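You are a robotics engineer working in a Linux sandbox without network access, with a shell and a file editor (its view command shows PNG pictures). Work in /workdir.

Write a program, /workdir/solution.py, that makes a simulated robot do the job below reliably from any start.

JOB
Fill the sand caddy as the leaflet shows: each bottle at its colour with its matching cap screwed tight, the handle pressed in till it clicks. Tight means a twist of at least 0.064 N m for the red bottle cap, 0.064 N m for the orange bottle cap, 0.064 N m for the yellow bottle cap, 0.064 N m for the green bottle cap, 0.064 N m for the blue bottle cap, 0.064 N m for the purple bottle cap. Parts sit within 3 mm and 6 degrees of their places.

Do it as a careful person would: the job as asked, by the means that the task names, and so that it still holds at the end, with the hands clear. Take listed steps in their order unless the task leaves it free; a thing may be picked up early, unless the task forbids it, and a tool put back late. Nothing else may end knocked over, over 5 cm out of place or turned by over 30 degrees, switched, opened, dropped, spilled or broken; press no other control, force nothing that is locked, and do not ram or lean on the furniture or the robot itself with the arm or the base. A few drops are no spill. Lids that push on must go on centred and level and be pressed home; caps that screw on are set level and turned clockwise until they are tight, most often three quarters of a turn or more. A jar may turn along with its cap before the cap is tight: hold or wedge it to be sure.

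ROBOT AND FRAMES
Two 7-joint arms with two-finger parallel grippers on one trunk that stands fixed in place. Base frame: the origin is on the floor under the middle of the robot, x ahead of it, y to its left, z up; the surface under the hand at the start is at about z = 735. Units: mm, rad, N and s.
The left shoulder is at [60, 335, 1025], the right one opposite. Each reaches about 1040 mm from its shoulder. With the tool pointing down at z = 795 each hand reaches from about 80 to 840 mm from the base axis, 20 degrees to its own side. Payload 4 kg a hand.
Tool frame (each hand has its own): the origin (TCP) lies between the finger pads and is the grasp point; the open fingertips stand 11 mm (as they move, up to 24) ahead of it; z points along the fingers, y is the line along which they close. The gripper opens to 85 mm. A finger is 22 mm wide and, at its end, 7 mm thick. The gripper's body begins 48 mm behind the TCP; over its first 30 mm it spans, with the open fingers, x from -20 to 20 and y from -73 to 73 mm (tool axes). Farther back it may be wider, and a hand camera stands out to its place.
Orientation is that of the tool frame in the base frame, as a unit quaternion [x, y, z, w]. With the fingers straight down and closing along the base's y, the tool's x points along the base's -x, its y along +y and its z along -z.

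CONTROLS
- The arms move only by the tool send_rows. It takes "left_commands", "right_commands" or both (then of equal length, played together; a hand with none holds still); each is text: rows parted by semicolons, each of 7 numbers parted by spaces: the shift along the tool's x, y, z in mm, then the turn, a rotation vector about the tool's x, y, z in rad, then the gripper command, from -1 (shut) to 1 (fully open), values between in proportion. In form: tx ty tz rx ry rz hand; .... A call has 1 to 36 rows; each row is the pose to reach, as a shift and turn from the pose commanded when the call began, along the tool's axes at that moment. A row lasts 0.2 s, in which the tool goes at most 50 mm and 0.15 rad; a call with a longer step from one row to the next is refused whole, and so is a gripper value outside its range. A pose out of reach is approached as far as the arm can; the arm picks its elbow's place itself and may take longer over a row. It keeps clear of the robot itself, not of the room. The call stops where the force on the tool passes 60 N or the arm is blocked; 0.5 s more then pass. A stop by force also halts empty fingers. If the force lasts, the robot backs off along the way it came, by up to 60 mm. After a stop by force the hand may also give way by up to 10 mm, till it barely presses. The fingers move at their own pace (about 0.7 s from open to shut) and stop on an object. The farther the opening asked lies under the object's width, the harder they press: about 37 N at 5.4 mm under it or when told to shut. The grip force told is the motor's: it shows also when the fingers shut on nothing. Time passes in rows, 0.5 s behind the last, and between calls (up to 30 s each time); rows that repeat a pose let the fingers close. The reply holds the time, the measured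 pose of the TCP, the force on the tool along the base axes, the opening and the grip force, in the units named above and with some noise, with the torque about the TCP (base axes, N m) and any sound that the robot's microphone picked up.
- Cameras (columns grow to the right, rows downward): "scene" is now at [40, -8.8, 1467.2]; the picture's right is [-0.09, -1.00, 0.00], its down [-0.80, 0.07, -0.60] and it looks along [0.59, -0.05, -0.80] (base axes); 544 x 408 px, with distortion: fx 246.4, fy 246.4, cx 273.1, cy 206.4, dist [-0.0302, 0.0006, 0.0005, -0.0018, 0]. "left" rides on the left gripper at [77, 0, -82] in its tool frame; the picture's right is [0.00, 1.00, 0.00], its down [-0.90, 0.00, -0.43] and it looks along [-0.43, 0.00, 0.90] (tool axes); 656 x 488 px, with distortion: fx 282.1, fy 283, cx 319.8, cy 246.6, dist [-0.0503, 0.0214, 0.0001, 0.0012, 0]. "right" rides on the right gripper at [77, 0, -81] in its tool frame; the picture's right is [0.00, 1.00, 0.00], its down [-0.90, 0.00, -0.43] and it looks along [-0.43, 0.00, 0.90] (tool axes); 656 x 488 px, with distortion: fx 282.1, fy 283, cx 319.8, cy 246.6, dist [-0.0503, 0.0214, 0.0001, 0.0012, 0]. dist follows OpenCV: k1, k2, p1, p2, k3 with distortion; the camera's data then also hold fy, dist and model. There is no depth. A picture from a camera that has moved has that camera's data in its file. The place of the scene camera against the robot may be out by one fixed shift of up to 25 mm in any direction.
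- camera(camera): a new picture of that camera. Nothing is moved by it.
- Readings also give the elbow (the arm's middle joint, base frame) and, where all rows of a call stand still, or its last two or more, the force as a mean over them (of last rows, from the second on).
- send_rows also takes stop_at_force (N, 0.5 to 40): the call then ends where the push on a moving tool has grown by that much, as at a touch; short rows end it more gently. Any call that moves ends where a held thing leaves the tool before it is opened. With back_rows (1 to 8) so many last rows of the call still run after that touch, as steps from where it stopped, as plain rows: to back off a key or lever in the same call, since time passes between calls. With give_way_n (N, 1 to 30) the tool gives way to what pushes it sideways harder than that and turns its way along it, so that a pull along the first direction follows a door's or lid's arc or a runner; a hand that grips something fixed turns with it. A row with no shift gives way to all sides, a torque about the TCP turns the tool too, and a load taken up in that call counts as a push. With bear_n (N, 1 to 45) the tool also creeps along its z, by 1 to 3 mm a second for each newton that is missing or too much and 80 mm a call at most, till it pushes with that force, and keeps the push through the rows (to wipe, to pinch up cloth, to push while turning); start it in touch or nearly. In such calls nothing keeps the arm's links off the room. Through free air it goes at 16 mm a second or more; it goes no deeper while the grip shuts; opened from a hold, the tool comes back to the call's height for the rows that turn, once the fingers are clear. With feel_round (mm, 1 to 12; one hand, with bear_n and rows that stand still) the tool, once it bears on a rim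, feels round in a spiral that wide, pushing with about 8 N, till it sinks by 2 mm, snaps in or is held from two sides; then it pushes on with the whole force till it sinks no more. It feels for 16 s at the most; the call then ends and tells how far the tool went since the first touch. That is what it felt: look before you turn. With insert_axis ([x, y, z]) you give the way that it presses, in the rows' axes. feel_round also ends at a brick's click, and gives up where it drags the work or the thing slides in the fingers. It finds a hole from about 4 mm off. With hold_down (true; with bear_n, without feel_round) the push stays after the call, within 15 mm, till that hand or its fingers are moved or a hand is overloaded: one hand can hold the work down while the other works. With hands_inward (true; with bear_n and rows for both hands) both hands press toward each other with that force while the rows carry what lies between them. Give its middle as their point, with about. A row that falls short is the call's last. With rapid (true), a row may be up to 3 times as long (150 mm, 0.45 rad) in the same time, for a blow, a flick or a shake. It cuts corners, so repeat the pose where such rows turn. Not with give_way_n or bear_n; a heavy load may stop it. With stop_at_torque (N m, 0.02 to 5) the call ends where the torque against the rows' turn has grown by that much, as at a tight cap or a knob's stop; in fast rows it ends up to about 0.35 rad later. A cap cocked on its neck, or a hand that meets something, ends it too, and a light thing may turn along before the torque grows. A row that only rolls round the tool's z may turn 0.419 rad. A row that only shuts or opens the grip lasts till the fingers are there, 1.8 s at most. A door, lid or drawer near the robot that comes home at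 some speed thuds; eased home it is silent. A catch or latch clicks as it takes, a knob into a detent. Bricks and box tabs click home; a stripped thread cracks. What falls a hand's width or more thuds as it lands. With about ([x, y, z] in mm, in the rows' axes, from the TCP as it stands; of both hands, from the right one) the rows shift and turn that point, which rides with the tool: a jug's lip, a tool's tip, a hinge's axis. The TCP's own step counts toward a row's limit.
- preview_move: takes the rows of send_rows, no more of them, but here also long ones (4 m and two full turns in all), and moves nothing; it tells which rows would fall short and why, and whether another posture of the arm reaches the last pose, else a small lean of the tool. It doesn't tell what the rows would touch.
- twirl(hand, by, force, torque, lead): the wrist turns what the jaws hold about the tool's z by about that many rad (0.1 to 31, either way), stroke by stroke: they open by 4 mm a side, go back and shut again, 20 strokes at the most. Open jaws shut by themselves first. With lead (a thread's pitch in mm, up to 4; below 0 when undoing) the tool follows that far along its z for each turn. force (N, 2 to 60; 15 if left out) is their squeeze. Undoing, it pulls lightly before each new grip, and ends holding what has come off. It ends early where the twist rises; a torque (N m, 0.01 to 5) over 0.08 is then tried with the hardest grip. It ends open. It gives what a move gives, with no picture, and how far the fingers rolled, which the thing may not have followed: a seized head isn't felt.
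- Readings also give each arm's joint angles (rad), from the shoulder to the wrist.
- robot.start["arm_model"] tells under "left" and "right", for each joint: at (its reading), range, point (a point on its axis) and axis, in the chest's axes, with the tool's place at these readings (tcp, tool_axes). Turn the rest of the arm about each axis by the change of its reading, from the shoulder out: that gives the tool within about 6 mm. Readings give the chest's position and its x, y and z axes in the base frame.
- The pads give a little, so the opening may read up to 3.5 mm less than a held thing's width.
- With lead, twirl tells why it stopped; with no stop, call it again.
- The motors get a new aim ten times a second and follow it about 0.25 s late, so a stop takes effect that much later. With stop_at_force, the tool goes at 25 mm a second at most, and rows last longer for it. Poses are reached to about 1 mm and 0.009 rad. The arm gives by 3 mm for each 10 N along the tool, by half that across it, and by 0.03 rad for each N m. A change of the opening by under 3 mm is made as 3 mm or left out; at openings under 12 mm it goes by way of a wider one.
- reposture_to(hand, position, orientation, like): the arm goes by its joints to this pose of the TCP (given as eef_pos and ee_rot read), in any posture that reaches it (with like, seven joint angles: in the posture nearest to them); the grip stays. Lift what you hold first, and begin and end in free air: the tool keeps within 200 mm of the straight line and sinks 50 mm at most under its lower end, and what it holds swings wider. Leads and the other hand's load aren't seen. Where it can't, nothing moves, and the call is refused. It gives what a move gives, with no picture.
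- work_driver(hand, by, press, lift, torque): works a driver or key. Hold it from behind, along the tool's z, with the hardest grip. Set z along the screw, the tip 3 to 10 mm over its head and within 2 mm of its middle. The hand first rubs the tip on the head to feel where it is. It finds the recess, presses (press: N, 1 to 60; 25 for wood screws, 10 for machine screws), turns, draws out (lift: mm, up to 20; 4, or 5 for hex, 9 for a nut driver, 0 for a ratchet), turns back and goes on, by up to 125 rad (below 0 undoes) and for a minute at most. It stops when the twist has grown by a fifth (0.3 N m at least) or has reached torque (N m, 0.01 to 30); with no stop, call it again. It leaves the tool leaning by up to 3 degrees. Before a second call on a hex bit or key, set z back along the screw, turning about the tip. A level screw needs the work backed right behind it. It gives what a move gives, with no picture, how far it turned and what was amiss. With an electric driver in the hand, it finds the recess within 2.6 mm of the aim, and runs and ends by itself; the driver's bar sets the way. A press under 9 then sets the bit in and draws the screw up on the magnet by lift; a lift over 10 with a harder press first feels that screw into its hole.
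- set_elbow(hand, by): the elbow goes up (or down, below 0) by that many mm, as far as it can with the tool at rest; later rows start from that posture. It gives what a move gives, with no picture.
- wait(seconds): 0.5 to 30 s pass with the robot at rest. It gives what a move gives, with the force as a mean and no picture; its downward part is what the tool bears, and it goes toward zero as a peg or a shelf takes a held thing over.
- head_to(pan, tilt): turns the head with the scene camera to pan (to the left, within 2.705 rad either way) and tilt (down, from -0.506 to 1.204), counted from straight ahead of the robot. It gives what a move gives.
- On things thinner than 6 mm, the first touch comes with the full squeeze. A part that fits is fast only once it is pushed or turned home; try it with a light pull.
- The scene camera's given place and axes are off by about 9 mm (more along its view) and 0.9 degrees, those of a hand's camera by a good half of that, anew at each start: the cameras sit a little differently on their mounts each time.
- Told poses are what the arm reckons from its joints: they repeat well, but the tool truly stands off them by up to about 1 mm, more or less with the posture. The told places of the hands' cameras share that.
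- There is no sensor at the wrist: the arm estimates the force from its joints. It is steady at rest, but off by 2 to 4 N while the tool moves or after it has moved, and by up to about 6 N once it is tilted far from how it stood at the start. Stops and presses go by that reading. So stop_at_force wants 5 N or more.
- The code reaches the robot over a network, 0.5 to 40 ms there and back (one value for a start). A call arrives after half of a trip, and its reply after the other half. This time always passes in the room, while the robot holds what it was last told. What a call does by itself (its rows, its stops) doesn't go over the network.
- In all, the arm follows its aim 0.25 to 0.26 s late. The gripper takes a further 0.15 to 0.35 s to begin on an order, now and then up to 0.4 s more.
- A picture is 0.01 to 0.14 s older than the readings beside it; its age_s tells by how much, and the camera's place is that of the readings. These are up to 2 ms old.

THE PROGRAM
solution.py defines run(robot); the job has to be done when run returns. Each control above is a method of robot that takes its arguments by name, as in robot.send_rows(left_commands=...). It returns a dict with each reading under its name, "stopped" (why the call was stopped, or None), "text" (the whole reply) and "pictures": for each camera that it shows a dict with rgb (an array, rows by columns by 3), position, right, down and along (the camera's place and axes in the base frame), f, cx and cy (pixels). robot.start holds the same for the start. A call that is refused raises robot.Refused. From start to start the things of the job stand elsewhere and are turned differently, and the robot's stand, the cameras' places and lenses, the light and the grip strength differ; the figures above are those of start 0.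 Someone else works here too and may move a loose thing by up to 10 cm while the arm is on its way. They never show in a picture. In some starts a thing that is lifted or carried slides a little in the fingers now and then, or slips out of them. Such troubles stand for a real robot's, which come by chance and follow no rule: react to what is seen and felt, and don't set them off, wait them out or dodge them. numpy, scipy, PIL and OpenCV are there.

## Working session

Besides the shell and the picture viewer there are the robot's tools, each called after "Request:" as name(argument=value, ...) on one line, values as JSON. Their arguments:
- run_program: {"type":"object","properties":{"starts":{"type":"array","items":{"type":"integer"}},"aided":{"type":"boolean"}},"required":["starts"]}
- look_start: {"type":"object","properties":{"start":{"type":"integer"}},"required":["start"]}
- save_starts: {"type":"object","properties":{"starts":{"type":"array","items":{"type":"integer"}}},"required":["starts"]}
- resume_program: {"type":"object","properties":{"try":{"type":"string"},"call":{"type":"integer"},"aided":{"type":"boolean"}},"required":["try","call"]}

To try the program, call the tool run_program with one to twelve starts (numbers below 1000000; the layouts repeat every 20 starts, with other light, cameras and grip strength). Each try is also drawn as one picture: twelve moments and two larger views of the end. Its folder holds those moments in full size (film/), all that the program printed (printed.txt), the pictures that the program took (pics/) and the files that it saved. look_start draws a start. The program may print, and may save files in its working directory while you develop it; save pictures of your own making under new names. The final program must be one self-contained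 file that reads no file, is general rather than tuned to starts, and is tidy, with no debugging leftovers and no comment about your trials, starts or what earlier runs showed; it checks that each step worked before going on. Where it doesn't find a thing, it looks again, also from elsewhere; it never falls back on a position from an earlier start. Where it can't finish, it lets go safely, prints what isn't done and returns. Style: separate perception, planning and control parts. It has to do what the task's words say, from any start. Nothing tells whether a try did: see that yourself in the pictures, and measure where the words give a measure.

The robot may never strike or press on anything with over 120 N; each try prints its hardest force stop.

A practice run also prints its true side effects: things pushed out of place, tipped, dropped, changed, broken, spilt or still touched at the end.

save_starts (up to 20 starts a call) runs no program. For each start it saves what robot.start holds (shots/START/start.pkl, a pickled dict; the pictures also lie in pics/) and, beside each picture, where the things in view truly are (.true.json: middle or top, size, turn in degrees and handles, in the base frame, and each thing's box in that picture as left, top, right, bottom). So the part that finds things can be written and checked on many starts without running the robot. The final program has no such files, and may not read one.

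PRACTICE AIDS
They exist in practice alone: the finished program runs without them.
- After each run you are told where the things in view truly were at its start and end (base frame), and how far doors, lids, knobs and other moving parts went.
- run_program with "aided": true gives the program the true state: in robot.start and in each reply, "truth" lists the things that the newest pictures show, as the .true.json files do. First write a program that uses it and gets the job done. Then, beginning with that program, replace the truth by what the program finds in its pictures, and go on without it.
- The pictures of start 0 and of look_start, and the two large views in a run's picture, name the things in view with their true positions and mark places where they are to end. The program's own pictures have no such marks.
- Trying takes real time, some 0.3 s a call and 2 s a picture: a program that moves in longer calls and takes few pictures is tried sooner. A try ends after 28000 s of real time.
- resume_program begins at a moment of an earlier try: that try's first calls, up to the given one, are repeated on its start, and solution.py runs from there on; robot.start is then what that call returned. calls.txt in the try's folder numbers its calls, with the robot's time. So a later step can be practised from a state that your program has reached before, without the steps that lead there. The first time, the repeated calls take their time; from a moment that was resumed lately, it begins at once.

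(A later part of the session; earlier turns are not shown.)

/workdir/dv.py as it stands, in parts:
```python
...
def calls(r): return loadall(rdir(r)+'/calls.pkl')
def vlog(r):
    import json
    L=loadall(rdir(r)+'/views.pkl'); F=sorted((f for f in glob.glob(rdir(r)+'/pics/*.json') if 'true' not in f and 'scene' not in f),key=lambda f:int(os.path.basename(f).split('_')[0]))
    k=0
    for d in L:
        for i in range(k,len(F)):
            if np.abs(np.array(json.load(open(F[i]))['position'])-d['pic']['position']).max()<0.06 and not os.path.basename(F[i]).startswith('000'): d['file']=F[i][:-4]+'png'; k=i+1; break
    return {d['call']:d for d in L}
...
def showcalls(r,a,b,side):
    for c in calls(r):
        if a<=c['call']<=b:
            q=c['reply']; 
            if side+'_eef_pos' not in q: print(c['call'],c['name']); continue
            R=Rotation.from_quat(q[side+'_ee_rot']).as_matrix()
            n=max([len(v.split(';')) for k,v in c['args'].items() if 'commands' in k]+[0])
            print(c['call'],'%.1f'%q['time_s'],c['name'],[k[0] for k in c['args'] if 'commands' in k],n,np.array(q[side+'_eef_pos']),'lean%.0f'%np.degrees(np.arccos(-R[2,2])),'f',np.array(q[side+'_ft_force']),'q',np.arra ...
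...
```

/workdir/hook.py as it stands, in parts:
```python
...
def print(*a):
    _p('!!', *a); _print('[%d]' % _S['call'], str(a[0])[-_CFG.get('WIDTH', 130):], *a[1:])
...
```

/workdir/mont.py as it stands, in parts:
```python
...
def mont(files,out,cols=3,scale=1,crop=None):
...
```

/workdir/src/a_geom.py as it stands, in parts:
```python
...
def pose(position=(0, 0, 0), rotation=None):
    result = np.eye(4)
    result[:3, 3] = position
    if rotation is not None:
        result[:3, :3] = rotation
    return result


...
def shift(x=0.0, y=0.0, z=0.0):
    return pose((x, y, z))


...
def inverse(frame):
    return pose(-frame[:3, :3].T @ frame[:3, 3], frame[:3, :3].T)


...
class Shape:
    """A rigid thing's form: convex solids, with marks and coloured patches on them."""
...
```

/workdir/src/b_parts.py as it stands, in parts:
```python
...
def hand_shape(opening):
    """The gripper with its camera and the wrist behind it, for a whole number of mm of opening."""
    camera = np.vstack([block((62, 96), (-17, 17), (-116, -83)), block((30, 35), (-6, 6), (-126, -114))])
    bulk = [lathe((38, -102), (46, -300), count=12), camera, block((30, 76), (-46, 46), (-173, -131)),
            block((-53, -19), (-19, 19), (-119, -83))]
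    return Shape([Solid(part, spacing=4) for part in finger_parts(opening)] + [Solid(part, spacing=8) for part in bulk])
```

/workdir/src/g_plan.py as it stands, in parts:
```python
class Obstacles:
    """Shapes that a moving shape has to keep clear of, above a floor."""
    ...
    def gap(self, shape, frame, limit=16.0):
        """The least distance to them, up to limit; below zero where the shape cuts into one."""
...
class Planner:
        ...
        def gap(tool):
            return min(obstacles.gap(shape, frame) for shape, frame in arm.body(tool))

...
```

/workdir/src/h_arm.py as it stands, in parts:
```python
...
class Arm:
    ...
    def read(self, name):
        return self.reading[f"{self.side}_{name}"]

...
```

Request:
run_program(starts=[91,98,81,83,82,86,93,94,95,97,99], aided=true)

```text
start 91: the program ran to its end; ended at 1069 s after 437 calls; force stops 0; side effects: none; picture: runs/017_start91/film.png
truly, at the start (base frame, mm): sand caddy middle [715.0, -134.0, 749.0], turned -102.0 degrees; red sand bottle middle [782.0, 189.0, 782.0], turned 139.0 degrees; orange sand bottle middle [583.0, 101.0, 782.0], turned -105.0 degrees; yellow sand bottle middle [724.0, 164.0, 782.0], turned 176.0 degrees; green sand bottle middle [755.0, 105.0, 782.0], turned -153.0 degrees; blue sand bottle middle [634.0, 144.0, 782.0], turned 99.0 degrees; purple sand bottle middle [678.0, 71.0, 782.0], turned -96.0 degrees; white sand funnel middle [747.0, -297.0, 776.0], turned -117.0 degrees; pink sand spoon middle [770.0, -350.0, 797.0], turned -90.0 degrees; teal sand brush middle [770.0, -390.0, 799.0], turned -90.0 degrees; red bottle cap middle [615.0, -370.0, 753.0], turned -90.0 degrees; orange bottle cap middle [681.0,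 -436.0, 753.0], turned -90.0 degrees; yellow bottle cap middle [681.0, -304.0, 753.0], turned -90.0 degrees; green bottle cap middle [595.0, -285.0, 753.0], turned -138.0 degrees; blue bottle cap middle [634.0, -435.0, 753.0], turned -159.0 degrees; purple bottle cap middle [681.0, -370.0, 753.0], turned -90.0 degrees
truly, at the end (base frame, mm): sand caddy middle [495.0, -73.0, 749.0], turned -119.0 degrees; red sand bottle middle [573.0, -41.0, 780.0], turned 152.0 degrees; orange sand bottle middle [540.0, -99.0, 780.0], turned -119.0 degrees; yellow sand bottle middle [508.0, -157.0, 780.0], turned 152.0 degrees; green sand bottle middle [482.0, 9.0, 780.0], turned -119.0 degrees; blue sand bottle middle [449.0, -48.0, 780.0], turned 61.0 degrees; purple sand bottle middle [417.0, -106.0, 780.0], turned -119.0 degrees; white sand funnel middle [528.0, -16.0, 773.0], turned -116.0 degrees; pink sand spoon middle [470.0, -119.0, 791.0], turned 61.0 degrees; teal sand brush middle [453.0, -148.0, 793.0], turned 31.0 degrees; red bottle cap middle [573.0, -41.0, 812.0], turned -58.0 degrees; orange bottle cap middle [540.0, -99.0, 812.0], turned -28.0 degrees; yellow bottle cap middle [508.0, -157.0, 812.0], turned -57.0 degrees; green bottle cap middle [482.0, 9.0, 812.0], turned -91.0 degrees; blue bottle cap middle [449.0, -48.0, 812.0], turned -111.0 degrees; purple bottle cap middle [417.0, -106.0, 812.0], turned -58.0 degrees
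[197] Trying to put in the yellow cap: the fingers met something on the way to the yellow cap.
[437] The caddy is filled.

start 98: the program ran to its end; ended at 1050 s after 440 calls; force stops 0; side effects: none; picture: runs/017_start98/film.png
truly, at the start (base frame, mm): sand caddy middle [673.0, -79.0, 749.0], turned 150.0 degrees; red sand bottle middle [756.0, 212.0, 782.0], turned 85.0 degrees; orange sand bottle middle [612.0, 149.0, 782.0], turned 45.0 degrees; yellow sand bottle middle [679.0, 216.0, 782.0], turned 0.0 degrees; green sand bottle middle [754.0, 126.0, 782.0], turned 145.0 degrees; blue sand bottle middle [602.0, 224.0, 782.0], turned 75.0 degrees; purple sand bottle middle [682.0, 122.0, 782.0], turned -78.0 degrees; white sand funnel middle [770.0, -245.0, 779.0], turned -90.0 degrees; pink sand spoon middle [770.0, -300.0, 797.0], turned -90.0 degrees; teal sand brush middle [770.0, -340.0, 799.0], turned -90.0 degrees; red bottle cap middle [615.0, -320.0, 753.0], turned -90.0 degrees; orange bottle cap middle [692.0, -412.0, 753.0], turned 112.0 degrees; yellow bottle cap middle [665.0, -233.0, 753.0], turned 54.0 degrees; green bottle cap middle [587.0, -232.0, 753.0], turned -2.0 degrees; blue bottle cap middle [615.0, -386.0, 753.0], turned -90.0 degrees; purple bottle cap middle [680.0, -362.0, 753.0], turned -89.0 degrees
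truly, at the end (base frame, mm): sand caddy middle [533.0, -19.0, 749.0], turned 150.0 degrees; red sand bottle middle [564.0, -96.0, 780.0], turned 60.0 degrees; orange sand bottle middle [507.0, -64.0, 780.0], turned 60.0 degrees; yellow sand bottle middle [449.0, -31.0, 780.0], turned -30.0 degrees; green sand bottle middle [616.0, -7.0, 780.0], turned 151.0 degrees; blue sand bottle middle [558.0, 26.0, 780.0], turned 60.0 degrees; purple sand bottle middle [501.0, 59.0, 780.0], turned -120.0 degrees; white sand funnel middle [590.0, -51.0, 773.0], turned -60.0 degrees; pink sand spoon middle [488.0, 7.0, 791.0], turned 152.0 degrees; teal sand brush middle [458.0, 25.0, 793.0], turned -134.0 degrees; red bottle cap middle [564.0, -96.0, 812.0], turned -75.0 degrees; orange bottle cap middle [507.0, -64.0, 812.0], turned 172.0 degrees; yellow bottle cap middle [449.0, -31.0, 812.0], turned 69.0 degrees; green bottle cap middle [616.0, -7.0, 812.0], turned 14.0 degrees; blue bottle cap middle [558.0, 26.0, 812.0], turned -59.0 degrees; purple bottle cap middle [501.0, 59.0, 812.0], turned -74.0 degrees
[440] The caddy is filled.

start 81: the program ran to its end; ended at 1120 s after 456 calls; force stops 0; side effects: none; picture: runs/017_start81/film.png
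truly, at the start (base frame, mm): sand caddy middle [715.0, -48.0, 749.0], turned 81.0 degrees; red sand bottle middle [803.0, 206.0, 782.0], turned -5.0 degrees; orange sand bottle middle [604.0, 176.0, 782.0], turned -162.0 degrees; yellow sand bottle middle [695.0, 207.0, 782.0], turned -90.0 degrees; green sand bottle middle [750.0, 102.0, 782.0], turned -2.0 degrees; blue sand bottle middle [621.0, 239.0, 782.0], turned 150.0 degrees; purple sand bottle middle [695.0, 123.0, 782.0], turned -90.0 degrees; white sand funnel middle [745.0, -250.0, 776.0], turned -5.0 degrees; pink sand spoon middle [770.0, -300.0, 797.0], turned -90.0 degrees; teal sand brush middle [770.0, -340.0, 799.0], turned -90.0 degrees; red bottle cap middle [615.0, -320.0, 753.0], turned -90.0 degrees; orange bottle cap middle [684.0, -399.0, 753.0], turned 11.0 degrees; yellow bottle cap middle [681.0, -254.0, 753.0], turned -90.0 degrees; green bottle cap middle [601.0, -254.0, 753.0], turned 135.0 degrees; blue bottle cap middle [615.0, -386.0, 753.0], turned -90.0 degrees; purple bottle cap middle [681.0, -320.0, 753.0], turned -90.0 degrees
truly, at the end (base frame, mm): sand caddy middle [514.0, -27.0, 749.0], turned 80.0 degrees; red sand bottle middle [452.0, -83.0, 780.0], turned -9.0 degrees; orange sand bottle middle [463.0, -18.0, 780.0], turned 170.0 degrees; yellow sand bottle middle [474.0, 47.0, 780.0], turned -99.0 degrees; green sand bottle middle [554.0, -100.0, 780.0], turned -9.0 degrees; blue sand bottle middle [565.0, -36.0, 780.0], turned 171.0 degrees; purple sand bottle middle [577.0, 29.0, 780.0], turned -100.0 degrees; white sand funnel middle [504.0, -92.0, 773.0], turned 2.0 degrees; pink sand spoon middle [523.0, 25.0, 791.0], turned -99.0 degrees; teal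 sand brush middle [530.0, 60.0, 793.0], turned -115.0 degrees; red bottle cap middle [452.0, -83.0, 812.0], turned -54.0 degrees; orange bottle cap middle [463.0, -18.0, 812.0], turned 47.0 degrees; yellow bottle cap middle [474.0, 47.0, 812.0], turned -54.0 degrees; green bottle cap middle [554.0, -100.0, 812.0], turned 140.0 degrees; blue bottle cap middle [565.0, -36.0, 812.0], turned -68.0 degrees; purple bottle cap middle [577.0, 29.0, 812.0], turned -53.0 degrees
[401] Trying to put in the handle: the handle left the right hand.
[456] The caddy is filled.

start 83: the program ran to its end; ended at 1060 s after 438 calls; force stops 0; side effects: none; picture: runs/017_start83/film.png
truly, at the start (base frame, mm): sand caddy middle [646.0, -117.0, 749.0], turned 89.0 degrees; red sand bottle middle [791.0, 181.0, 782.0], turned 121.0 degrees; orange sand bottle middle [646.0, 82.0, 782.0], turned -83.0 degrees; yellow sand bottle middle [694.0, 178.0, 782.0], turned -87.0 degrees; green sand bottle middle [784.0, 101.0, 782.0], turned -31.0 degrees; blue sand bottle middle [586.0, 158.0, 782.0], turned -60.0 degrees; purple sand bottle middle [694.0, 72.0, 782.0], turned -84.0 degrees; white sand funnel middle [738.0, -300.0, 776.0], turned 72.0 degrees; pink sand spoon middle [770.0, -350.0, 797.0], turned -90.0 degrees; teal sand brush middle [770.0, -390.0, 799.0], turned -90.0 degrees; red bottle cap middle [615.0, -370.0, 753.0], turned -90.0 degrees; orange bottle cap middle [682.0, -419.0, 753.0], turned -93.0 degrees; yellow bottle cap middle [678.0, -282.0, 753.0], turned 89.0 degrees; green bottle cap middle [587.0, -313.0, 753.0], turned -67.0 degrees; blue bottle cap middle [617.0, -424.0, 753.0], turned 138.0 degrees; purple bottle cap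 middle [681.0, -370.0, 753.0], turned -90.0 degrees
truly, at the end (base frame, mm): sand caddy middle [486.0, -79.0, 749.0], turned 72.0 degrees; red sand bottle middle [416.0, -125.0, 780.0], turned 72.0 degrees; orange sand bottle middle [437.0, -62.0, 780.0], turned -108.0 degrees; yellow sand bottle middle [457.0, 0.0, 780.0], turned -107.0 degrees; green sand bottle middle [515.0, -158.0, 780.0], turned -18.0 degrees; blue sand bottle middle [536.0, -95.0, 780.0], turned -17.0 degrees; purple sand bottle middle [556.0, -32.0, 780.0], turned -108.0 degrees; white sand funnel middle [466.0, -142.0, 773.0], turned 84.0 degrees; pink sand spoon middle [502.0, -29.0, 791.0], turned 72.0 degrees; teal sand brush middle [514.0, 3.0, 793.0], turned 35.0 degrees; red bottle cap middle [416.0, -125.0, 812.0], turned -19.0 degrees; orange bottle cap middle [437.0, -62.0, 812.0], turned 9.0 degrees; yellow bottle cap middle [457.0, 0.0, 812.0], turned 132.0 degrees; green bottle cap middle [515.0, -158.0, 812.0], turned -41.0 degrees; blue bottle cap middle [536.0, -95.0, 812.0], turned -179.0 degrees; purple bottle cap middle [556.0, -32.0, 812.0], turned -63.0 degrees
[438] The caddy is filled.

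start 82: the program ran to its end; ended at 1094 s after 452 calls; force stops 0; side effects: none; picture: runs/017_start82/film.png
truly, at the start (base frame, mm): sand caddy middle [595.0, -27.0, 749.0], turned -81.0 degrees; red sand bottle middle [661.0, 226.0, 782.0], turned 1.0 degrees; orange sand bottle middle [502.0, 134.0, 782.0], turned 94.0 degrees; yellow sand bottle middle [595.0, 257.0, 782.0], turned -90.0 degrees; green sand bottle middle [711.0, 77.0, 752.0], turned 129.0 degrees; blue sand bottle middle [511.0, 292.0, 782.0], turned 81.0 degrees; purple sand bottle middle [566.0, 162.0, 782.0], turned 154.0 degrees; white sand funnel middle [695.0, -190.0, 776.0], turned -70.0 degrees; pink sand spoon middle [670.0, -250.0, 797.0], turned -90.0 degrees; teal sand brush middle [670.0, -290.0, 799.0], turned -90.0 degrees; red bottle cap middle [515.0, -270.0, 753.0], turned -90.0 degrees; orange bottle cap middle [567.0, -320.0, 753.0], turned 65.0 degrees; yellow bottle cap middle [619.0, -201.0, 753.0], turned -19.0 degrees; green bottle cap middle [525.0, -179.0, 753.0], turned 169.0 degrees; blue bottle cap middle [515.0, -336.0, 753.0], turned -90.0 degrees; purple bottle cap middle [609.0, -261.0, 753.0], turned 54.0 degrees
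truly, at the end (base frame, mm): sand caddy middle [537.0, -8.0, 749.0], turned -81.0 degrees; red sand bottle middle [579.0, 65.0, 780.0], turned 8.0 degrees; orange sand bottle middle [589.0, 0.0, 780.0], turned 99.0 degrees; yellow sand bottle middle [598.0, -66.0, 780.0], turned -171.0 degrees; green sand bottle middle [476.0, 49.0, 780.0], turned 9.0 degrees; blue sand bottle middle [486.0, -16.0, 780.0], turned 10.0 degrees; purple sand bottle middle [495.0, -81.0, 780.0], turned 99.0 degrees; white sand funnel middle [528.0, 58.0, 773.0], turned -46.0 degrees; pink sand spoon middle [545.0, -59.0, 791.0], turned -80.0 degrees; teal sand brush middle [550.0, -93.0, 793.0], turned 8.0 degrees; red bottle cap middle [579.0, 65.0, 812.0], turned -67.0 degrees; orange bottle cap middle [589.0, 0.0, 812.0], turned 89.0 degrees; yellow bottle cap middle [598.0, -66.0, 812.0], turned -10.0 degrees; green bottle cap middle [476.0, 49.0, 812.0], turned -167.0 degrees; blue bottle cap middle [486.0, -16.0, 812.0], turned -50.0 degrees; purple bottle cap middle [495.0, -81.0, 812.0], turned 79.0 degrees
[452] The caddy is filled.

start 86: the program ran to its end; ended at 1070 s after 436 calls; force stops 0; side effects: none; picture: runs/017_start86/film.png
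truly, at the start (base frame, mm): sand caddy middle [648.0, 36.0, 749.0], turned -161.0 degrees; red sand bottle middle [716.0, 327.0, 782.0], turned -171.0 degrees; orange sand bottle middle [595.0, 244.0, 782.0], turned 94.0 degrees; yellow sand bottle middle [649.0, 281.0, 782.0], turned 127.0 degrees; green sand bottle middle [751.0, 190.0, 782.0], turned 6.0 degrees; blue sand bottle middle [545.0, 346.0, 782.0], turned -1.0 degrees; purple sand bottle middle [645.0, 223.0, 782.0], turned -90.0 degrees; white sand funnel middle [740.0, -151.0, 776.0], turned 86.0 degrees; pink sand spoon middle [720.0, -200.0, 797.0], turned -90.0 degrees; teal sand brush middle [720.0, -240.0, 799.0], turned -90.0 degrees; red bottle cap middle [549.0, -198.0, 753.0], turned -6.0 degrees; orange bottle cap middle [631.0, -286.0, 753.0], turned -90.0 degrees; yellow bottle cap middle [631.0, -154.0, 753.0], turned -90.0 degrees; green bottle cap middle [565.0, -154.0, 753.0], turned -90.0 degrees; blue bottle cap middle [565.0, -286.0, 753.0], turned -90.0 degrees; purple bottle cap middle [612.0, -196.0, 753.0], turned -179.0 degrees
truly, at the end (base frame, mm): sand caddy middle [528.0, 16.0, 749.0], turned -161.0 degrees; red sand bottle middle [607.0, -11.0, 780.0], turned 109.0 degrees; orange sand bottle middle [545.0, -33.0, 780.0], turned 20.0 degrees; yellow sand bottle middle [482.0, -55.0, 780.0], turned 111.0 degrees; green sand bottle middle [573.0, 87.0, 780.0], turned 18.0 degrees; blue sand bottle middle [510.0, 65.0, 780.0], turned -69.0 degrees; purple sand bottle middle [448.0, 43.0, 780.0], turned -160.0 degrees; white sand funnel middle [589.0, 38.0, 773.0], turned 151.0 degrees; pink sand spoon middle [479.0, -1.0, 791.0], turned -160.0 degrees; teal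 sand brush middle [447.0, -13.0, 793.0], turned -131.0 degrees; red bottle cap middle [607.0, -11.0, 812.0], turned -1.0 degrees; orange bottle cap middle [545.0, -33.0, 812.0], turned -84.0 degrees; yellow bottle cap middle [482.0, -55.0, 812.0], turned -84.0 degrees; green bottle cap middle [573.0, 87.0, 812.0], turned -72.0 degrees; blue bottle cap middle [510.0, 65.0, 812.0], turned -38.0 degrees; purple bottle cap middle [448.0, 43.0, 812.0], turned -143.0 degrees
[436] The caddy is filled.

start 93: the program ran to its end; ended at 1013 s after 424 calls; force stops 0; side effects: none; picture: runs/017_start93/film.png
truly, at the start (base frame, mm): sand caddy middle [552.0, -5.0, 749.0], turned 13.0 degrees; red sand bottle middle [706.0, 257.0, 782.0], turned -62.0 degrees; orange sand bottle middle [517.0, 173.0, 782.0], turned -90.0 degrees; yellow sand bottle middle [616.0, 263.0, 782.0], turned -25.0 degrees; green sand bottle middle [635.0, 177.0, 782.0], turned 143.0 degrees; blue sand bottle middle [560.0, 351.0, 752.0], turned 158.0 degrees; purple sand bottle middle [572.0, 199.0, 782.0], turned -57.0 degrees; white sand funnel middle [670.0, -195.0, 779.0], turned -90.0 degrees; pink sand spoon middle [670.0, -250.0, 797.0], turned -90.0 degrees; teal sand brush middle [670.0, -290.0, 799.0], turned -90.0 degrees; red bottle cap middle [508.0, -248.0, 753.0], turned -2.0 degrees; orange bottle cap middle [564.0, -363.0, 753.0], turned 17.0 degrees; yellow bottle cap middle [601.0, -216.0, 753.0], turned 15.0 degrees; green bottle cap middle [515.0, -204.0, 753.0], turned -90.0 degrees; blue bottle cap middle [515.0, -336.0, 753.0], turned -90.0 degrees; purple bottle cap middle [587.0, -262.0, 753.0], turned -4.0 degrees
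truly, at the end (base frame, mm): sand caddy middle [551.0, -5.0, 749.0], turned 13.0 degrees; red sand bottle middle [475.0, 31.0, 780.0], turned -166.0 degrees; orange sand bottle middle [540.0, 45.0, 780.0], turned -77.0 degrees; yellow sand bottle middle [604.0, 60.0, 780.0], turned 13.0 degrees; green sand bottle middle [499.0, -71.0, 780.0], turned 104.0 degrees; blue sand bottle middle [563.0, -56.0, 780.0], turned 14.0 degrees; purple sand bottle middle [627.0, -42.0, 780.0], turned -76.0 degrees; white sand funnel middle [487.0, -20.0, 773.0], turned -32.0 degrees; pink sand spoon middle [602.0, 7.0, 791.0], turned -164.0 degrees; teal sand brush middle [636.0, 14.0, 793.0], turned -122.0 degrees; red bottle cap middle [475.0, 31.0, 812.0], turned -3.0 degrees; orange bottle cap middle [540.0, 45.0, 812.0], turned 60.0 degrees; yellow bottle cap middle [604.0, 60.0, 812.0], turned 13.0 degrees; green bottle cap middle [499.0, -71.0, 812.0], turned -75.0 degrees; blue bottle cap middle [563.0, -56.0, 812.0], turned -60.0 degrees; purple bottle cap middle [627.0, -42.0, 812.0], turned 25.0 degrees
[424] The caddy is filled.

start 94: the program ran to its end; ended at 1170 s after 484 calls; force stops 0; side effects: none; picture: runs/017_start94/film.png
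truly, at the start (base frame, mm): sand caddy middle [576.0, -138.0, 749.0], turned -94.0 degrees; red sand bottle middle [650.0, 165.0, 782.0], turned 87.0 degrees; orange sand bottle middle [515.0, 55.0, 782.0], turned -123.0 degrees; yellow sand bottle middle [595.0, 157.0, 782.0], turned -90.0 degrees; green sand bottle middle [636.0, -5.0, 762.0], turned 175.0 degrees; blue sand bottle middle [491.0, 175.0, 782.0], turned 17.0 degrees; purple sand bottle middle [595.0, 73.0, 782.0], turned -90.0 degrees; white sand funnel middle [670.0, -295.0, 779.0], turned -90.0 degrees; pink sand spoon middle [670.0, -350.0, 797.0], turned -90.0 degrees; teal sand brush middle [670.0, -390.0, 799.0], turned -90.0 degrees; red bottle cap middle [515.0, -370.0, 753.0], turned -90.0 degrees; orange bottle cap middle [613.0, -453.0, 753.0], turned -70.0 degrees; yellow bottle cap middle [581.0, -304.0, 753.0], turned -90.0 degrees; green bottle cap middle [506.0, -276.0, 753.0], turned -99.0 degrees; blue bottle cap middle [537.0, -469.0, 753.0], turned -104.0 degrees; purple bottle cap middle [564.0, -384.0, 753.0], turned -35.0 degrees
truly, at the end (base frame, mm): sand caddy middle [435.0, -119.0, 749.0], turned -94.0 degrees; red sand bottle middle [491.0, -56.0, 780.0], turned 86.0 degrees; orange sand bottle middle [486.0, -122.0, 780.0], turned -93.0 degrees; yellow sand bottle middle [482.0, -188.0, 780.0], turned 177.0 degrees; green sand bottle middle [387.0, -49.0, 780.0], turned -96.0 degrees; blue sand bottle middle [383.0, -115.0, 780.0], turned -94.0 degrees; purple sand bottle middle [379.0, -181.0, 780.0], turned 176.0 degrees; white sand funnel middle [440.0, -52.0, 773.0], turned -80.0 degrees; pink sand spoon middle [432.0, -170.0, 791.0], turned 86.0 degrees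; teal sand brush middle [429.0, -204.0, 793.0], turned 26.0 degrees; red bottle cap middle [491.0, -56.0, 812.0], turned -63.0 degrees; orange bottle cap middle [486.0, -122.0, 812.0], turned 2.0 degrees; yellow bottle cap middle [482.0, -188.0, 812.0], turned -78.0 degrees; green bottle cap middle [387.0, -49.0, 812.0], turned -60.0 degrees; blue bottle cap middle [383.0, -115.0, 812.0], turned -47.0 degrees; purple bottle cap middle [379.0, -181.0, 812.0], turned -9.0 degrees
[112] Trying to put in the orange bottle: something near the orange bottle has been moved.
[421] Trying to put in the funnel: the funnel left the right hand.
[484] The caddy is filled.

start 95: the program ran to its end; ended at 1083 s after 454 calls; force stops 0; side effects: none; picture: runs/017_start95/film.png
truly, at the start (base frame, mm): sand caddy middle [564.0, -69.0, 749.0], turned 28.0 degrees; red sand bottle middle [661.0, 196.0, 782.0], turned 56.0 degrees; orange sand bottle middle [513.0, 102.0, 782.0], turned 82.0 degrees; yellow sand bottle middle [630.0, 305.0, 752.0], turned 169.0 degrees; green sand bottle middle [702.0, 117.0, 782.0], turned 128.0 degrees; blue sand bottle middle [483.0, 244.0, 782.0], turned -100.0 degrees; purple sand bottle middle [563.0, 168.0, 782.0], turned -84.0 degrees; white sand funnel middle [700.0, -256.0, 776.0], turned 1.0 degrees; pink sand spoon middle [670.0, -300.0, 797.0], turned -90.0 degrees; teal sand brush middle [670.0, -340.0, 799.0], turned -90.0 degrees; red bottle cap middle [515.0, -320.0, 753.0], turned -90.0 degrees; orange bottle cap middle [621.0, -366.0, 753.0], turned 104.0 degrees; yellow bottle cap middle [602.0, -252.0, 753.0], turned -41.0 degrees; green bottle cap middle [515.0, -254.0, 753.0], turned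 -90.0 degrees; blue bottle cap middle [515.0, -386.0, 753.0], turned -90.0 degrees; purple bottle cap middle [588.0, -310.0, 753.0], turned 110.0 degrees
truly, at the end (base frame, mm): sand caddy middle [504.0, -70.0, 749.0], turned 28.0 degrees; red sand bottle middle [422.0, -55.0, 780.0], turned 30.0 degrees; orange sand bottle middle [480.0, -24.0, 780.0], turned 27.0 degrees; yellow sand bottle middle [538.0, 7.0, 780.0], turned -152.0 degrees; green sand bottle middle [470.0, -147.0, 780.0], turned 117.0 degrees; blue sand bottle middle [529.0, -115.0, 780.0], turned -151.0 degrees; purple sand bottle middle [587.0, -85.0, 780.0], turned -152.0 degrees; white sand funnel middle [447.0, -101.0, 773.0], turned 89.0 degrees; pink sand spoon middle [551.0, -45.0, 791.0], turned -153.0 degrees; teal sand brush middle [580.0, -28.0, 793.0], turned 26.0 degrees; red bottle cap middle [422.0, -55.0, 812.0], turned -45.0 degrees; orange bottle cap middle [480.0, -24.0, 812.0], turned -64.0 degrees; yellow bottle cap middle [538.0, 7.0, 812.0], turned -28.0 degrees; green bottle cap middle [470.0, -147.0, 812.0], turned -77.0 degrees; blue bottle cap middle [529.0, -115.0, 812.0], turned -61.0 degrees; purple bottle cap middle [587.0, -85.0, 812.0], turned 138.0 degrees
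[454] The caddy is filled.

start 97: the program ran to its end; ended at 1110 s after 451 calls; force stops 0; side effects: none; picture: runs/017_start97/film.png
truly, at the start (base frame, mm): sand caddy middle [640.0, 17.0, 749.0], turned -89.0 degrees; red sand bottle middle [692.0, 347.0, 782.0], turned 42.0 degrees; orange sand bottle middle [579.0, 200.0, 782.0], turned 132.0 degrees; yellow sand bottle middle [662.0, 288.0, 782.0], turned -1.0 degrees; green sand bottle middle [703.0, 204.0, 782.0], turned -111.0 degrees; blue sand bottle middle [607.0, 324.0, 782.0], turned 44.0 degrees; purple sand bottle middle [646.0, 196.0, 782.0], turned -88.0 degrees; white sand funnel middle [774.0, -151.0, 752.0], turned -80.0 degrees; pink sand spoon middle [720.0, -200.0, 797.0], turned -90.0 degrees; teal sand brush middle [720.0, -240.0, 799.0], turned -90.0 degrees; red bottle cap middle [537.0, -203.0, 753.0], turned -153.0 degrees; orange bottle cap middle [659.0, -301.0, 753.0], turned -89.0 degrees; yellow bottle cap middle [631.0, -154.0, 753.0], turned -90.0 degrees; green bottle cap middle [572.0, -123.0, 753.0], turned -18.0 degrees; blue bottle cap middle [565.0, -286.0, 753.0], turned -90.0 degrees; purple bottle cap middle [631.0, -220.0, 753.0], turned -90.0 degrees
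truly, at the end (base frame, mm): sand caddy middle [519.0, 20.0, 749.0], turned -92.0 degrees; red sand bottle middle [572.0, 85.0, 780.0], turned -1.0 degrees; orange sand bottle middle [571.0, 18.0, 780.0], turned 179.0 degrees; yellow sand bottle middle [569.0, -48.0, 780.0], turned -1.0 degrees; green sand bottle middle [468.0, 87.0, 780.0], turned -93.0 degrees; blue sand bottle middle [466.0, 21.0, 780.0], turned 88.0 degrees; purple sand bottle middle [464.0, -45.0, 780.0], turned -91.0 degrees; white sand funnel middle [521.0, 85.0, 773.0], turned -155.0 degrees; pink sand spoon middle [518.0, -32.0, 791.0], turned -91.0 degrees; teal sand brush middle [515.0, -66.0, 793.0], turned -152.0 degrees; red bottle cap middle [572.0, 85.0, 812.0], turned -137.0 degrees; orange bottle cap middle [571.0, 18.0, 812.0], turned -15.0 degrees; yellow bottle cap middle [569.0, -48.0, 812.0], turned -77.0 degrees; green bottle cap middle [468.0, 87.0, 812.0], turned -21.0 degrees; blue bottle cap middle [466.0, 21.0, 812.0], turned -47.0 degrees; purple bottle cap middle [464.0, -45.0, 812.0], turned -62.0 degrees
[451] The caddy is filled.

start 99: the program ran to its end; ended at 1007 s after 414 calls; force stops 1, the hardest at 62 N; side effects: none; picture: runs/017_start99/film.png
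truly, at the start (base frame, mm): sand caddy middle [534.0, -28.0, 749.0], turned -105.0 degrees; red sand bottle middle [673.0, 257.0, 782.0], turned -90.0 degrees; orange sand bottle middle [517.0, 173.0, 782.0], turned -90.0 degrees; yellow sand bottle middle [582.0, 283.0, 782.0], turned -33.0 degrees; green sand bottle middle [650.0, 176.0, 782.0], turned -93.0 degrees; blue sand bottle middle [489.0, 232.0, 782.0], turned -51.0 degrees; purple sand bottle middle [579.0, 214.0, 782.0], turned 171.0 degrees; white sand funnel middle [722.0, -218.0, 752.0], turned -47.0 degrees; pink sand spoon middle [670.0, -250.0, 797.0], turned -90.0 degrees; teal sand brush middle [670.0, -290.0, 799.0], turned -90.0 degrees; red bottle cap middle [515.0, -270.0, 753.0], turned -90.0 degrees; orange bottle cap middle [593.0, -349.0, 753.0], turned 134.0 degrees; yellow bottle cap middle [606.0, -226.0, 753.0], turned -112.0 degrees; green bottle cap middle [515.0, -204.0, 753.0], turned -90.0 degrees; blue bottle cap middle [515.0, -336.0, 753.0], turned -90.0 degrees; purple bottle cap middle [607.0, -289.0, 753.0], turned -25.0 degrees
truly, at the end (base frame, mm): sand caddy middle [533.0, -28.0, 749.0], turned -106.0 degrees; red sand bottle middle [601.0, 22.0, 780.0], turned -107.0 degrees; orange sand bottle middle [583.0, -42.0, 780.0], turned -106.0 degrees; yellow sand bottle middle [565.0, -106.0, 780.0], turned -16.0 degrees; green sand bottle middle [501.0, 50.0, 780.0], turned -106.0 degrees; blue sand bottle middle [483.0, -14.0, 780.0], turned -15.0 degrees; purple sand bottle middle [465.0, -77.0, 780.0], turned 164.0 degrees; white sand funnel middle [378.0, 84.0, 748.0], turned -132.0 degrees; pink sand spoon middle [520.0, -77.0, 791.0], turned -105.0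 degrees; teal sand brush middle [510.0, -111.0, 793.0], turned -122.0 degrees; red bottle cap middle [601.0, 22.0, 812.0], turned -77.0 degrees; orange bottle cap middle [583.0, -42.0, 812.0], turned 163.0 degrees; yellow bottle cap middle [565.0, -106.0, 812.0], turned -99.0 degrees; green bottle cap middle [501.0, 50.0, 812.0], turned -62.0 degrees; blue bottle cap middle [483.0, -14.0, 812.0], turned -45.0 degrees; purple bottle cap middle [465.0, -77.0, 812.0], turned -13.0 degrees
[188] Trying to put in the green bottle: the green bottle left the left hand.
[305] Trying to put in the purple cap: the fingers missed the purple cap.
[404] ssed its limit at 62 N (the readings are from after the stop) (hand on the other arm); the commanded pose is now the measured one.
[404] Trying to put in the funnel: no free way for the right arm.
[404] Trying to put in the funnel: no free way for the right arm.
[404] Trying to put in the funnel: no free way for the right arm.
[404] Trying to put in the funnel: no free way for the right arm.
[404] Trying to put in the funnel: no free way for the right arm.
[404] Trying to put in the funnel: no free way for the right arm.
[404] Trying to put in the funnel: no free way for the right arm.
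[404] Trying to put in the funnel: no free way for the right arm.
[404] Trying to put in the funnel: no free way for the right arm.
[404] Trying to put in the funnel: no free way for the right arm.
[404] Trying to put in the funnel: no free way for the right arm.
[414] Gave up: could not put in the funnel.
[414] Not done: funnel, handle.
```

```bash
cd /workdir && awk '/install funnel/{f=1} f' runs/017_start99/log.txt | head -30 | cut -c1-260; cat > q1.py <<'E'
exec(open('dv.py').read())
r='017_start99'
showcalls(r,392,414,'left'); print(); showcalls(r,392,406,'right')
E
OMP_NUM_THREADS=1 python q1.py | cut -c1-200
```

```text
[ 386  953.7] install funnel
[ 386  953.7]  pick funnel
[ 386  953.7]   picking -> (<right [ 730.7 -212.1  766.5] lean4 o16 c1.1> <hold [-17.3   0.   28. ] lean60 w8>)
[ 389  959.2]   track -> funnel True [ 722.  -218.   752.7] t64.1 h-144 err[0.  0.  0.7] t64 h-47
[ 389  959.2]   close_on right funnel <hold [-17.3   0.   28. ] lean60 w8> [ 731.  -211.3  766.5]
[ 391  962.7]    feel -> short 3.0 f [-0.6 -0.9  2. ]
[ 392  964.0]    grip -> width 8.4 force 42.5
[ 393  965.4]  hand_over right <relay [360.  -16.  782.3] <left [360.   19.  842.9] lean30 o56 c0.0>>
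[ 397  972.4]   in_hand -> funnel rating 0.72 moved [-2.3 -0.   0.1] turned [  0.  -11.7  -0. ]
[ 399  976.1]   close_on left funnel <hold [ 0.  0. 70.] lean0 w40> [359.4  15.3 847.1]
[ 401  979.6]    feel -> short 0.7 f [0.2 0.1 0.9]
[ 402  981.2]    grip -> width 39.2 force 42.6
[ 404  983.6]     ~ send_rows stopped in row 3 (right hand): the force on the tool passed its limit at 62 N (the readings are from after the stop) (hand on the other arm) 
[ 404  983.6] !! Trying to put in the funnel: the right arm did not get there: stopped in row 3 (right hand): the force on the tool passed its limit at 62 N (the readings are from after the stop) (hand on the other arm); the commanded pose is now the measured 
[ 404  983.6] install funnel
[ 404  983.6]  set_in left <left [551.9  35.6 811. ] lean0 o58 c0.0>
[ 404  983.6] !! Trying to put in the funnel: no free way for the right arm.
[ 404  983.6] install funnel
[ 404  983.6]  set_in left <left [551.9  35.6 811. ] lean0 o58 c0.0>
[ 404  983.6] !! Trying to put in the funnel: no free way for the right arm.
[ 404  983.6] install funnel
[ 404  983.6]  set_in left <left [551.9  35.6 811. ] lean0 o58 c0.0>
[ 404  983.6] !! Trying to put in the funnel: no free way for the right arm.
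[ 404  983.6] install funnel
[ 404  983.6]  set_in left <left [551.9  35.6 811. ] lean0 o58 c0.0>
[ 404  983.6] !! Trying to put in the funnel: no free way for the right arm.
[ 404  983.6] install funnel
[ 404  983.6]  set_in left <left [551.9  35.6 811. ] lean0 o58 c0.0>
[ 404  983.6] !! Trying to put in the funnel: no free way for the right arm.
[ 404  983.6] install funnel
392 964.0 send_rows ['r'] 1 [332.2 400.9 999.1] lean0 f [0.  0.2 0.4] q [-0.16 -0.    0.1   2.02 -0.    1.13  0.27] w 52.0 
393 965.4 send_rows ['r'] 4 [332.3 400.8 999.1] lean0 f [0.  0.2 0.3] q [-0.16 -0.    0.1   2.02 -0.    1.13  0.27] w 52.0 
394 966.7 send_rows ['r'] 3 [332.3 400.8 999.1] lean0 f [0.4 0.2 0.4] q [-0.16 -0.    0.1   2.02 -0.    1.13  0.27] w 52.0 
395 971.4 send_rows ['r'] 21 [332.2 400.8 999.1] lean0 f [1.5 1.  0.5] q [-0.16 -0.    0.1   2.02 -0.    1.13  0.27] w 52.0 
396 972.4 send_rows ['r'] 2 [332.2 401.  999.1] lean0 f [ 1.5  1.4 -0.4] q [-0.16 -0.    0.1   2.02 -0.    1.13  0.27] w 52.0 
397 camera
398 976.1 send_rows ['l'] 15 [360.1  35.2 907.5] lean19 f [ 1.4  0.1 -0.6] q [ 0.25  0.37 -0.42  2.01 -0.21  0.62  1.1 ] w 56.0 
399 camera
400 976.9 send_rows ['l'] 1 [359.4  31.  894.6] lean19 f [ 0.6 -0.2  0.5] q [ 0.26  0.4  -0.41  2.02 -0.2   0.57  1.09] w 56.0 
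401 979.6 send_rows ['l'] 11 [359.5  15.9 846.8] lean19 f [0.2 0.1 0.9] q [ 0.33  0.51 -0.39  2.05 -0.18  0.42  1.06] w 56.0 
402 981.2 send_rows ['l'] 1 [359.6  15.9 846.9] lean19 f [-0.1  0.1  1.4] q [ 0.33  0.51 -0.39  2.05 -0.18  0.41  1.06] w 39.2 
403 982.4 send_rows ['r'] 1 [359.5  15.9 846.7] lean19 f [0.3 0.3 0.8] q [ 0.33  0.51 -0.39  2.06 -0.18  0.41  1.06] w 39.2 
404 983.6 send_rows ['r'] 3 [363.   -5.5 878.2] lean21 f [0.4 0.5 0.2] q [ 0.35  0.46 -0.41  2.02 -0.18  0.46  1.04] w 39.2 stopped in row 3 (right hand): the force on the tool passed 
405 988.7 send_rows ['l'] 2 [360.5  -2.6 940.8] lean21 f [ 1.6  0.9 -0.1] q [ 0.32  0.33 -0.43  1.94 -0.19  0.65  1.02] w 39.2 
406 990.7 send_rows ['l'] 4 [359.5  15.8 909.9] lean19 f [ 0.2 -0.5  0.1] q [ 0.3   0.38 -0.41  1.97 -0.18  0.62  1.03] w 39.2 
407 992.8 send_rows ['l'] 8 [379.4  80.  910.5] lean0 f [-1.4 -1.3 -0.2] q [ 0.63  0.39 -0.04  1.85  0.02  0.9   0.1 ] w 39.2 
408 993.8 send_rows ['l'] 2 [380.4  79.6 830.9] lean0 f [0.6 1.5 1.4] q [ 0.63  0.53 -0.04  1.95  0.04  0.66  0.09] w 39.2 
409 997.3 send_rows ['l'] 19 [379.7  80.  806.5] lean0 f [0.1 0.8 2.2] q [ 0.64  0.58 -0.04  1.97  0.04  0.59  0.09] w 39.2 stopped in row 15 (left hand): the force on the tool changed
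410 998.4 send_rows ['l'] 1 [379.6  80.  806.5] lean0 f [0.3 0.8 1.9] q [ 0.64  0.58 -0.04  1.97  0.04  0.59  0.09] w 58.0 
411 1000.1 send_rows ['l'] 6 [379.6  80.4 871.8] lean0 f [-0.4  0.4  0.1] q [ 0.62  0.45 -0.05  1.91  0.03  0.78  0.09] w 58.0 
412 1000.9 send_rows ['r'] 1 [379.6  80.4 871.4] lean0 f [-0.3  0.5  0.1] q [ 0.62  0.45 -0.05  1.91  0.03  0.78  0.09] w 58.0 
413 1004.5 send_rows ['r'] 15 [379.5  80.3 871.4] lean0 f [ 0.1 -0.3 -0.6] q [ 0.62  0.45 -0.05  1.91  0.03  0.78  0.09] w 58.0 
414 1007.2 send_rows ['l'] 10 [ 329.7  399.7 1001.1] lean0 f [ 0.8 -0.9  0.4] q [ 0.04 -0.02  0.29  2.03  0.01  1.13  0.24] w 58.0 

392 964.0 send_rows ['r'] 1 [ 731.6 -210.9  767.9] lean4 f [ 2.7  0.4 -0.3] q [ 0.1   1.12 -0.15  0.89  0.11  1.07  0.42] w 8.4 
393 965.4 send_rows ['r'] 4 [ 731.1 -211.   796. ] lean4 f [ 2.3  1.2 -2.7] q [ 0.1   1.09 -0.15  0.87  0.11  1.13  0.42] w 8.4 
394 966.7 send_rows ['r'] 3 [ 730.8 -210.7  884.8] lean4 f [ 2.2 -0.2 -2.6] q [ 0.11  1.01 -0.15  0.75  0.1   1.33  0.43] w 8.4 
395 971.4 send_rows ['r'] 21 [360.  -17.1 884.2] lean30 f [ 2.9 -0.6  0.5] q [ 0.38  0.4  -0.13  2.15 -0.92  0.51 -1.26] w 8.4 
396 972.4 send_rows ['r'] 2 [359.6 -16.8 814.8] lean30 f [ 0.6 -0.2 -1. ] q [ 0.18  0.63 -0.41  2.19 -1.12  0.25 -0.98] w 8.4 
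397 camera
398 976.1 send_rows ['l'] 15 [359.7 -17.  814.6] lean30 f [ 2.  -1.4 -0.9] q [ 0.18  0.63 -0.42  2.2  -1.13  0.24 -0.98] w 8.4 
399 camera
400 976.9 send_rows ['l'] 1 [359.7 -16.9 814.5] lean30 f [ 1.9 -1.4 -0.6] q [ 0.18  0.63 -0.42  2.2  -1.13  0.24 -0.98] w 8.4 
401 979.6 send_rows ['l'] 11 [359.7 -17.  814.5] lean30 f [ 2.  -1.6 -0.7] q [ 0.18  0.63 -0.42  2.2  -1.13  0.24 -0.98] w 8.4 
402 981.2 send_rows ['l'] 1 [359.7 -17.  814.5] lean30 f [ 2.  -1.  -1.3] q [ 0.18  0.63 -0.42  2.2  -1.13  0.24 -0.98] w 8.4 
403 982.4 send_rows ['r'] 1 [359.7 -17.  814.5] lean30 f [ 1.9 -0.9 -0.9] q [ 0.18  0.63 -0.42  2.2  -1.13  0.24 -0.98] w 24.4 
404 983.6 send_rows ['r'] 3 [355.  -49.8 855.8] lean25 f [ 3.6  0.7 -0.9] q [ 0.34  0.44 -0.14  2.17 -0.79  0.48 -1.35] w 24.4 stopped in row 3 (right hand): the force on the tool passed 
405 988.7 send_rows ['l'] 2 [354.9 -49.1 855.5] lean26 f [ 1.7 -0.3  0.5] q [ 0.32  0.45 -0.17  2.18 -0.82  0.47 -1.31] w 24.4 
406 990.7 send_rows ['l'] 4 [355.1 -49.1 855.6] lean26 f [ 1.8 -0.2  0.4] q [ 0.32  0.45 -0.17  2.18 -0.82  0.47 -1.31] w 24.4 
```

```bash
cd /workdir && cat > q1.py <<'E'
exec(open('dv.py').read())
r='017_start99'
C={c['call']:c for c in calls(r)}
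def P(k,s): q=C[k]['reply']; return pose(q[s+'_eef_pos'],Rotation.from_quat(q[s+'_ee_rot']).as_matrix())
L,R=P(403,'left'),P(403,'right'); print(L,R)
for b in range(0,90,10): print(b,[round(Obstacles([(Shape([s]),L)],-np.inf).gap(hand_shape(24),R@shift(z=-b),60),1) for s in hand_shape(40).solids])
print(inverse(P(404,'left'))@P(404,'right'), inverse(L)@R)
V=vlog(r); mont([cv2.imread(V[k]['file']) for k in (397,399)],'v/a.png',2)
print(C[404]['reply']['text'][:600])
E
OMP_NUM_THREADS=1 python q1.py | sed 's/np.float64//g' | cut -c1-200; ls runs/017_start99/film
```

```text
[[  0.01  -1.    -0.   359.5 ]
 [ -0.95  -0.01  -0.32  15.9 ]
 [  0.32   0.01  -0.95 846.7 ]
 [  0.     0.     0.     1.  ]] [[ -0.01  -1.     0.   359.7 ]
 [ -0.87   0.01   0.5  -17.  ]
 [ -0.5    0.    -0.87 814.5 ]
 [  0.     0.     0.     1.  ]]
0 [(7.8), (7.9), (21.1), (21.4), (18.4), (18.4), (26.8), (26.9), (28.1), (31.7), (4.5), (38.0), 60]
10 [(7.6), (7.6), (22.6), (22.8), (18.1), (18.2), (26.0), (27.3), (35.6), (31.8), (-1.0), (38.8), 60]
20 [(7.2), (7.2), (21.7), (21.7), (16.6), (17.4), (29.1), (29.2), (43.1), (31.3), (-5.7), (39.5), 60]
30 [(7.4), (7.7), (26.9), (27.0), (21.8), (22.3), (28.7), (29.4), (43.4), (31.9), (-6.3), (33.8), 60]
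40 [(14.8), (15.2), (25.7), (25.8), (22.7), (22.8), (33.1), (33.3), (44.6), (38.9), (-6.5), (28.9), 60]
50 [(22.3), (22.7), (26.2), (26.8), (24.2), (24.8), (32.6), (33.3), (45.9), (46.0), (-5.6), (28.7), 60]
60 [(29.8), (30.2), (27.5), (27.9), (25.0), (25.1), (33.7), (34.3), (43.8), (53.0), (-2.9), (28.5), 60]
70 [(37.3), (37.3), (34.8), (35.2), (28.8), (29.2), (35.0), (35.4), (54.1), (60.0), (4.6), (28.2), 60]
80 [(44.8), (44.8), (42.3), (42.3), (36.3), (36.7), (42.3), (42.7), (53.1), 60, (12.2), (32.2), 60]
[[ 0.7   0.02 -0.71 33.82]
 [ 0.02  1.    0.06  8.38]
 [ 0.71 -0.06  0.7  36.25]
 [ 0.    0.    0.    1.  ]] [[ 0.66 -0.01 -0.75 20.82]
 [ 0.01  1.   -0.01 -0.14]
 [ 0.75 -0.    0.66 41.06]
 [ 0.    0.    0.    1.  ]]
time_s: 983.6
left_eef_pos: [363.0, -5.5, 878.2]
left_ee_rot: [-0.691, 0.7, -0.136, -0.115]
left_ft_force: [0.4, 0.5, 0.2]
left_ft_torque: [0.0, 0.27, 0.07]
left_width: 39.2
left_finger_force: 42.1
left_joint angles: [0.353, 0.457, -0.405, 2.016, -0.18, 0.456, 1.038]
left_elbow: [233.9, 271.9, 1404.0]
right_eef_pos: [355.0, -49.8, 855.8]
right_ee_rot: [-0.686, 0.695, 0.162, 0.143]
right_ft_force: [3.6, 0.7, -0.9]
right_ft_torque: [0.11, 0.3, 0.22]
right_width: 24.4
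right_finger_force: 0.0
right_joint angles: [0.344, 0.442, -0.145, 2.169, -0.792, 0.48, -1.354]
right_elbow: [229.9, -275.0, 1405.
00_0s.png
01_35s.png
02_65s.png
03_90s.png
04_123s.png
05_178s.png
06_222s.png
07_335s.png
08_501s.png
09_593s.png
10_815s.png
11_1007s.png
```

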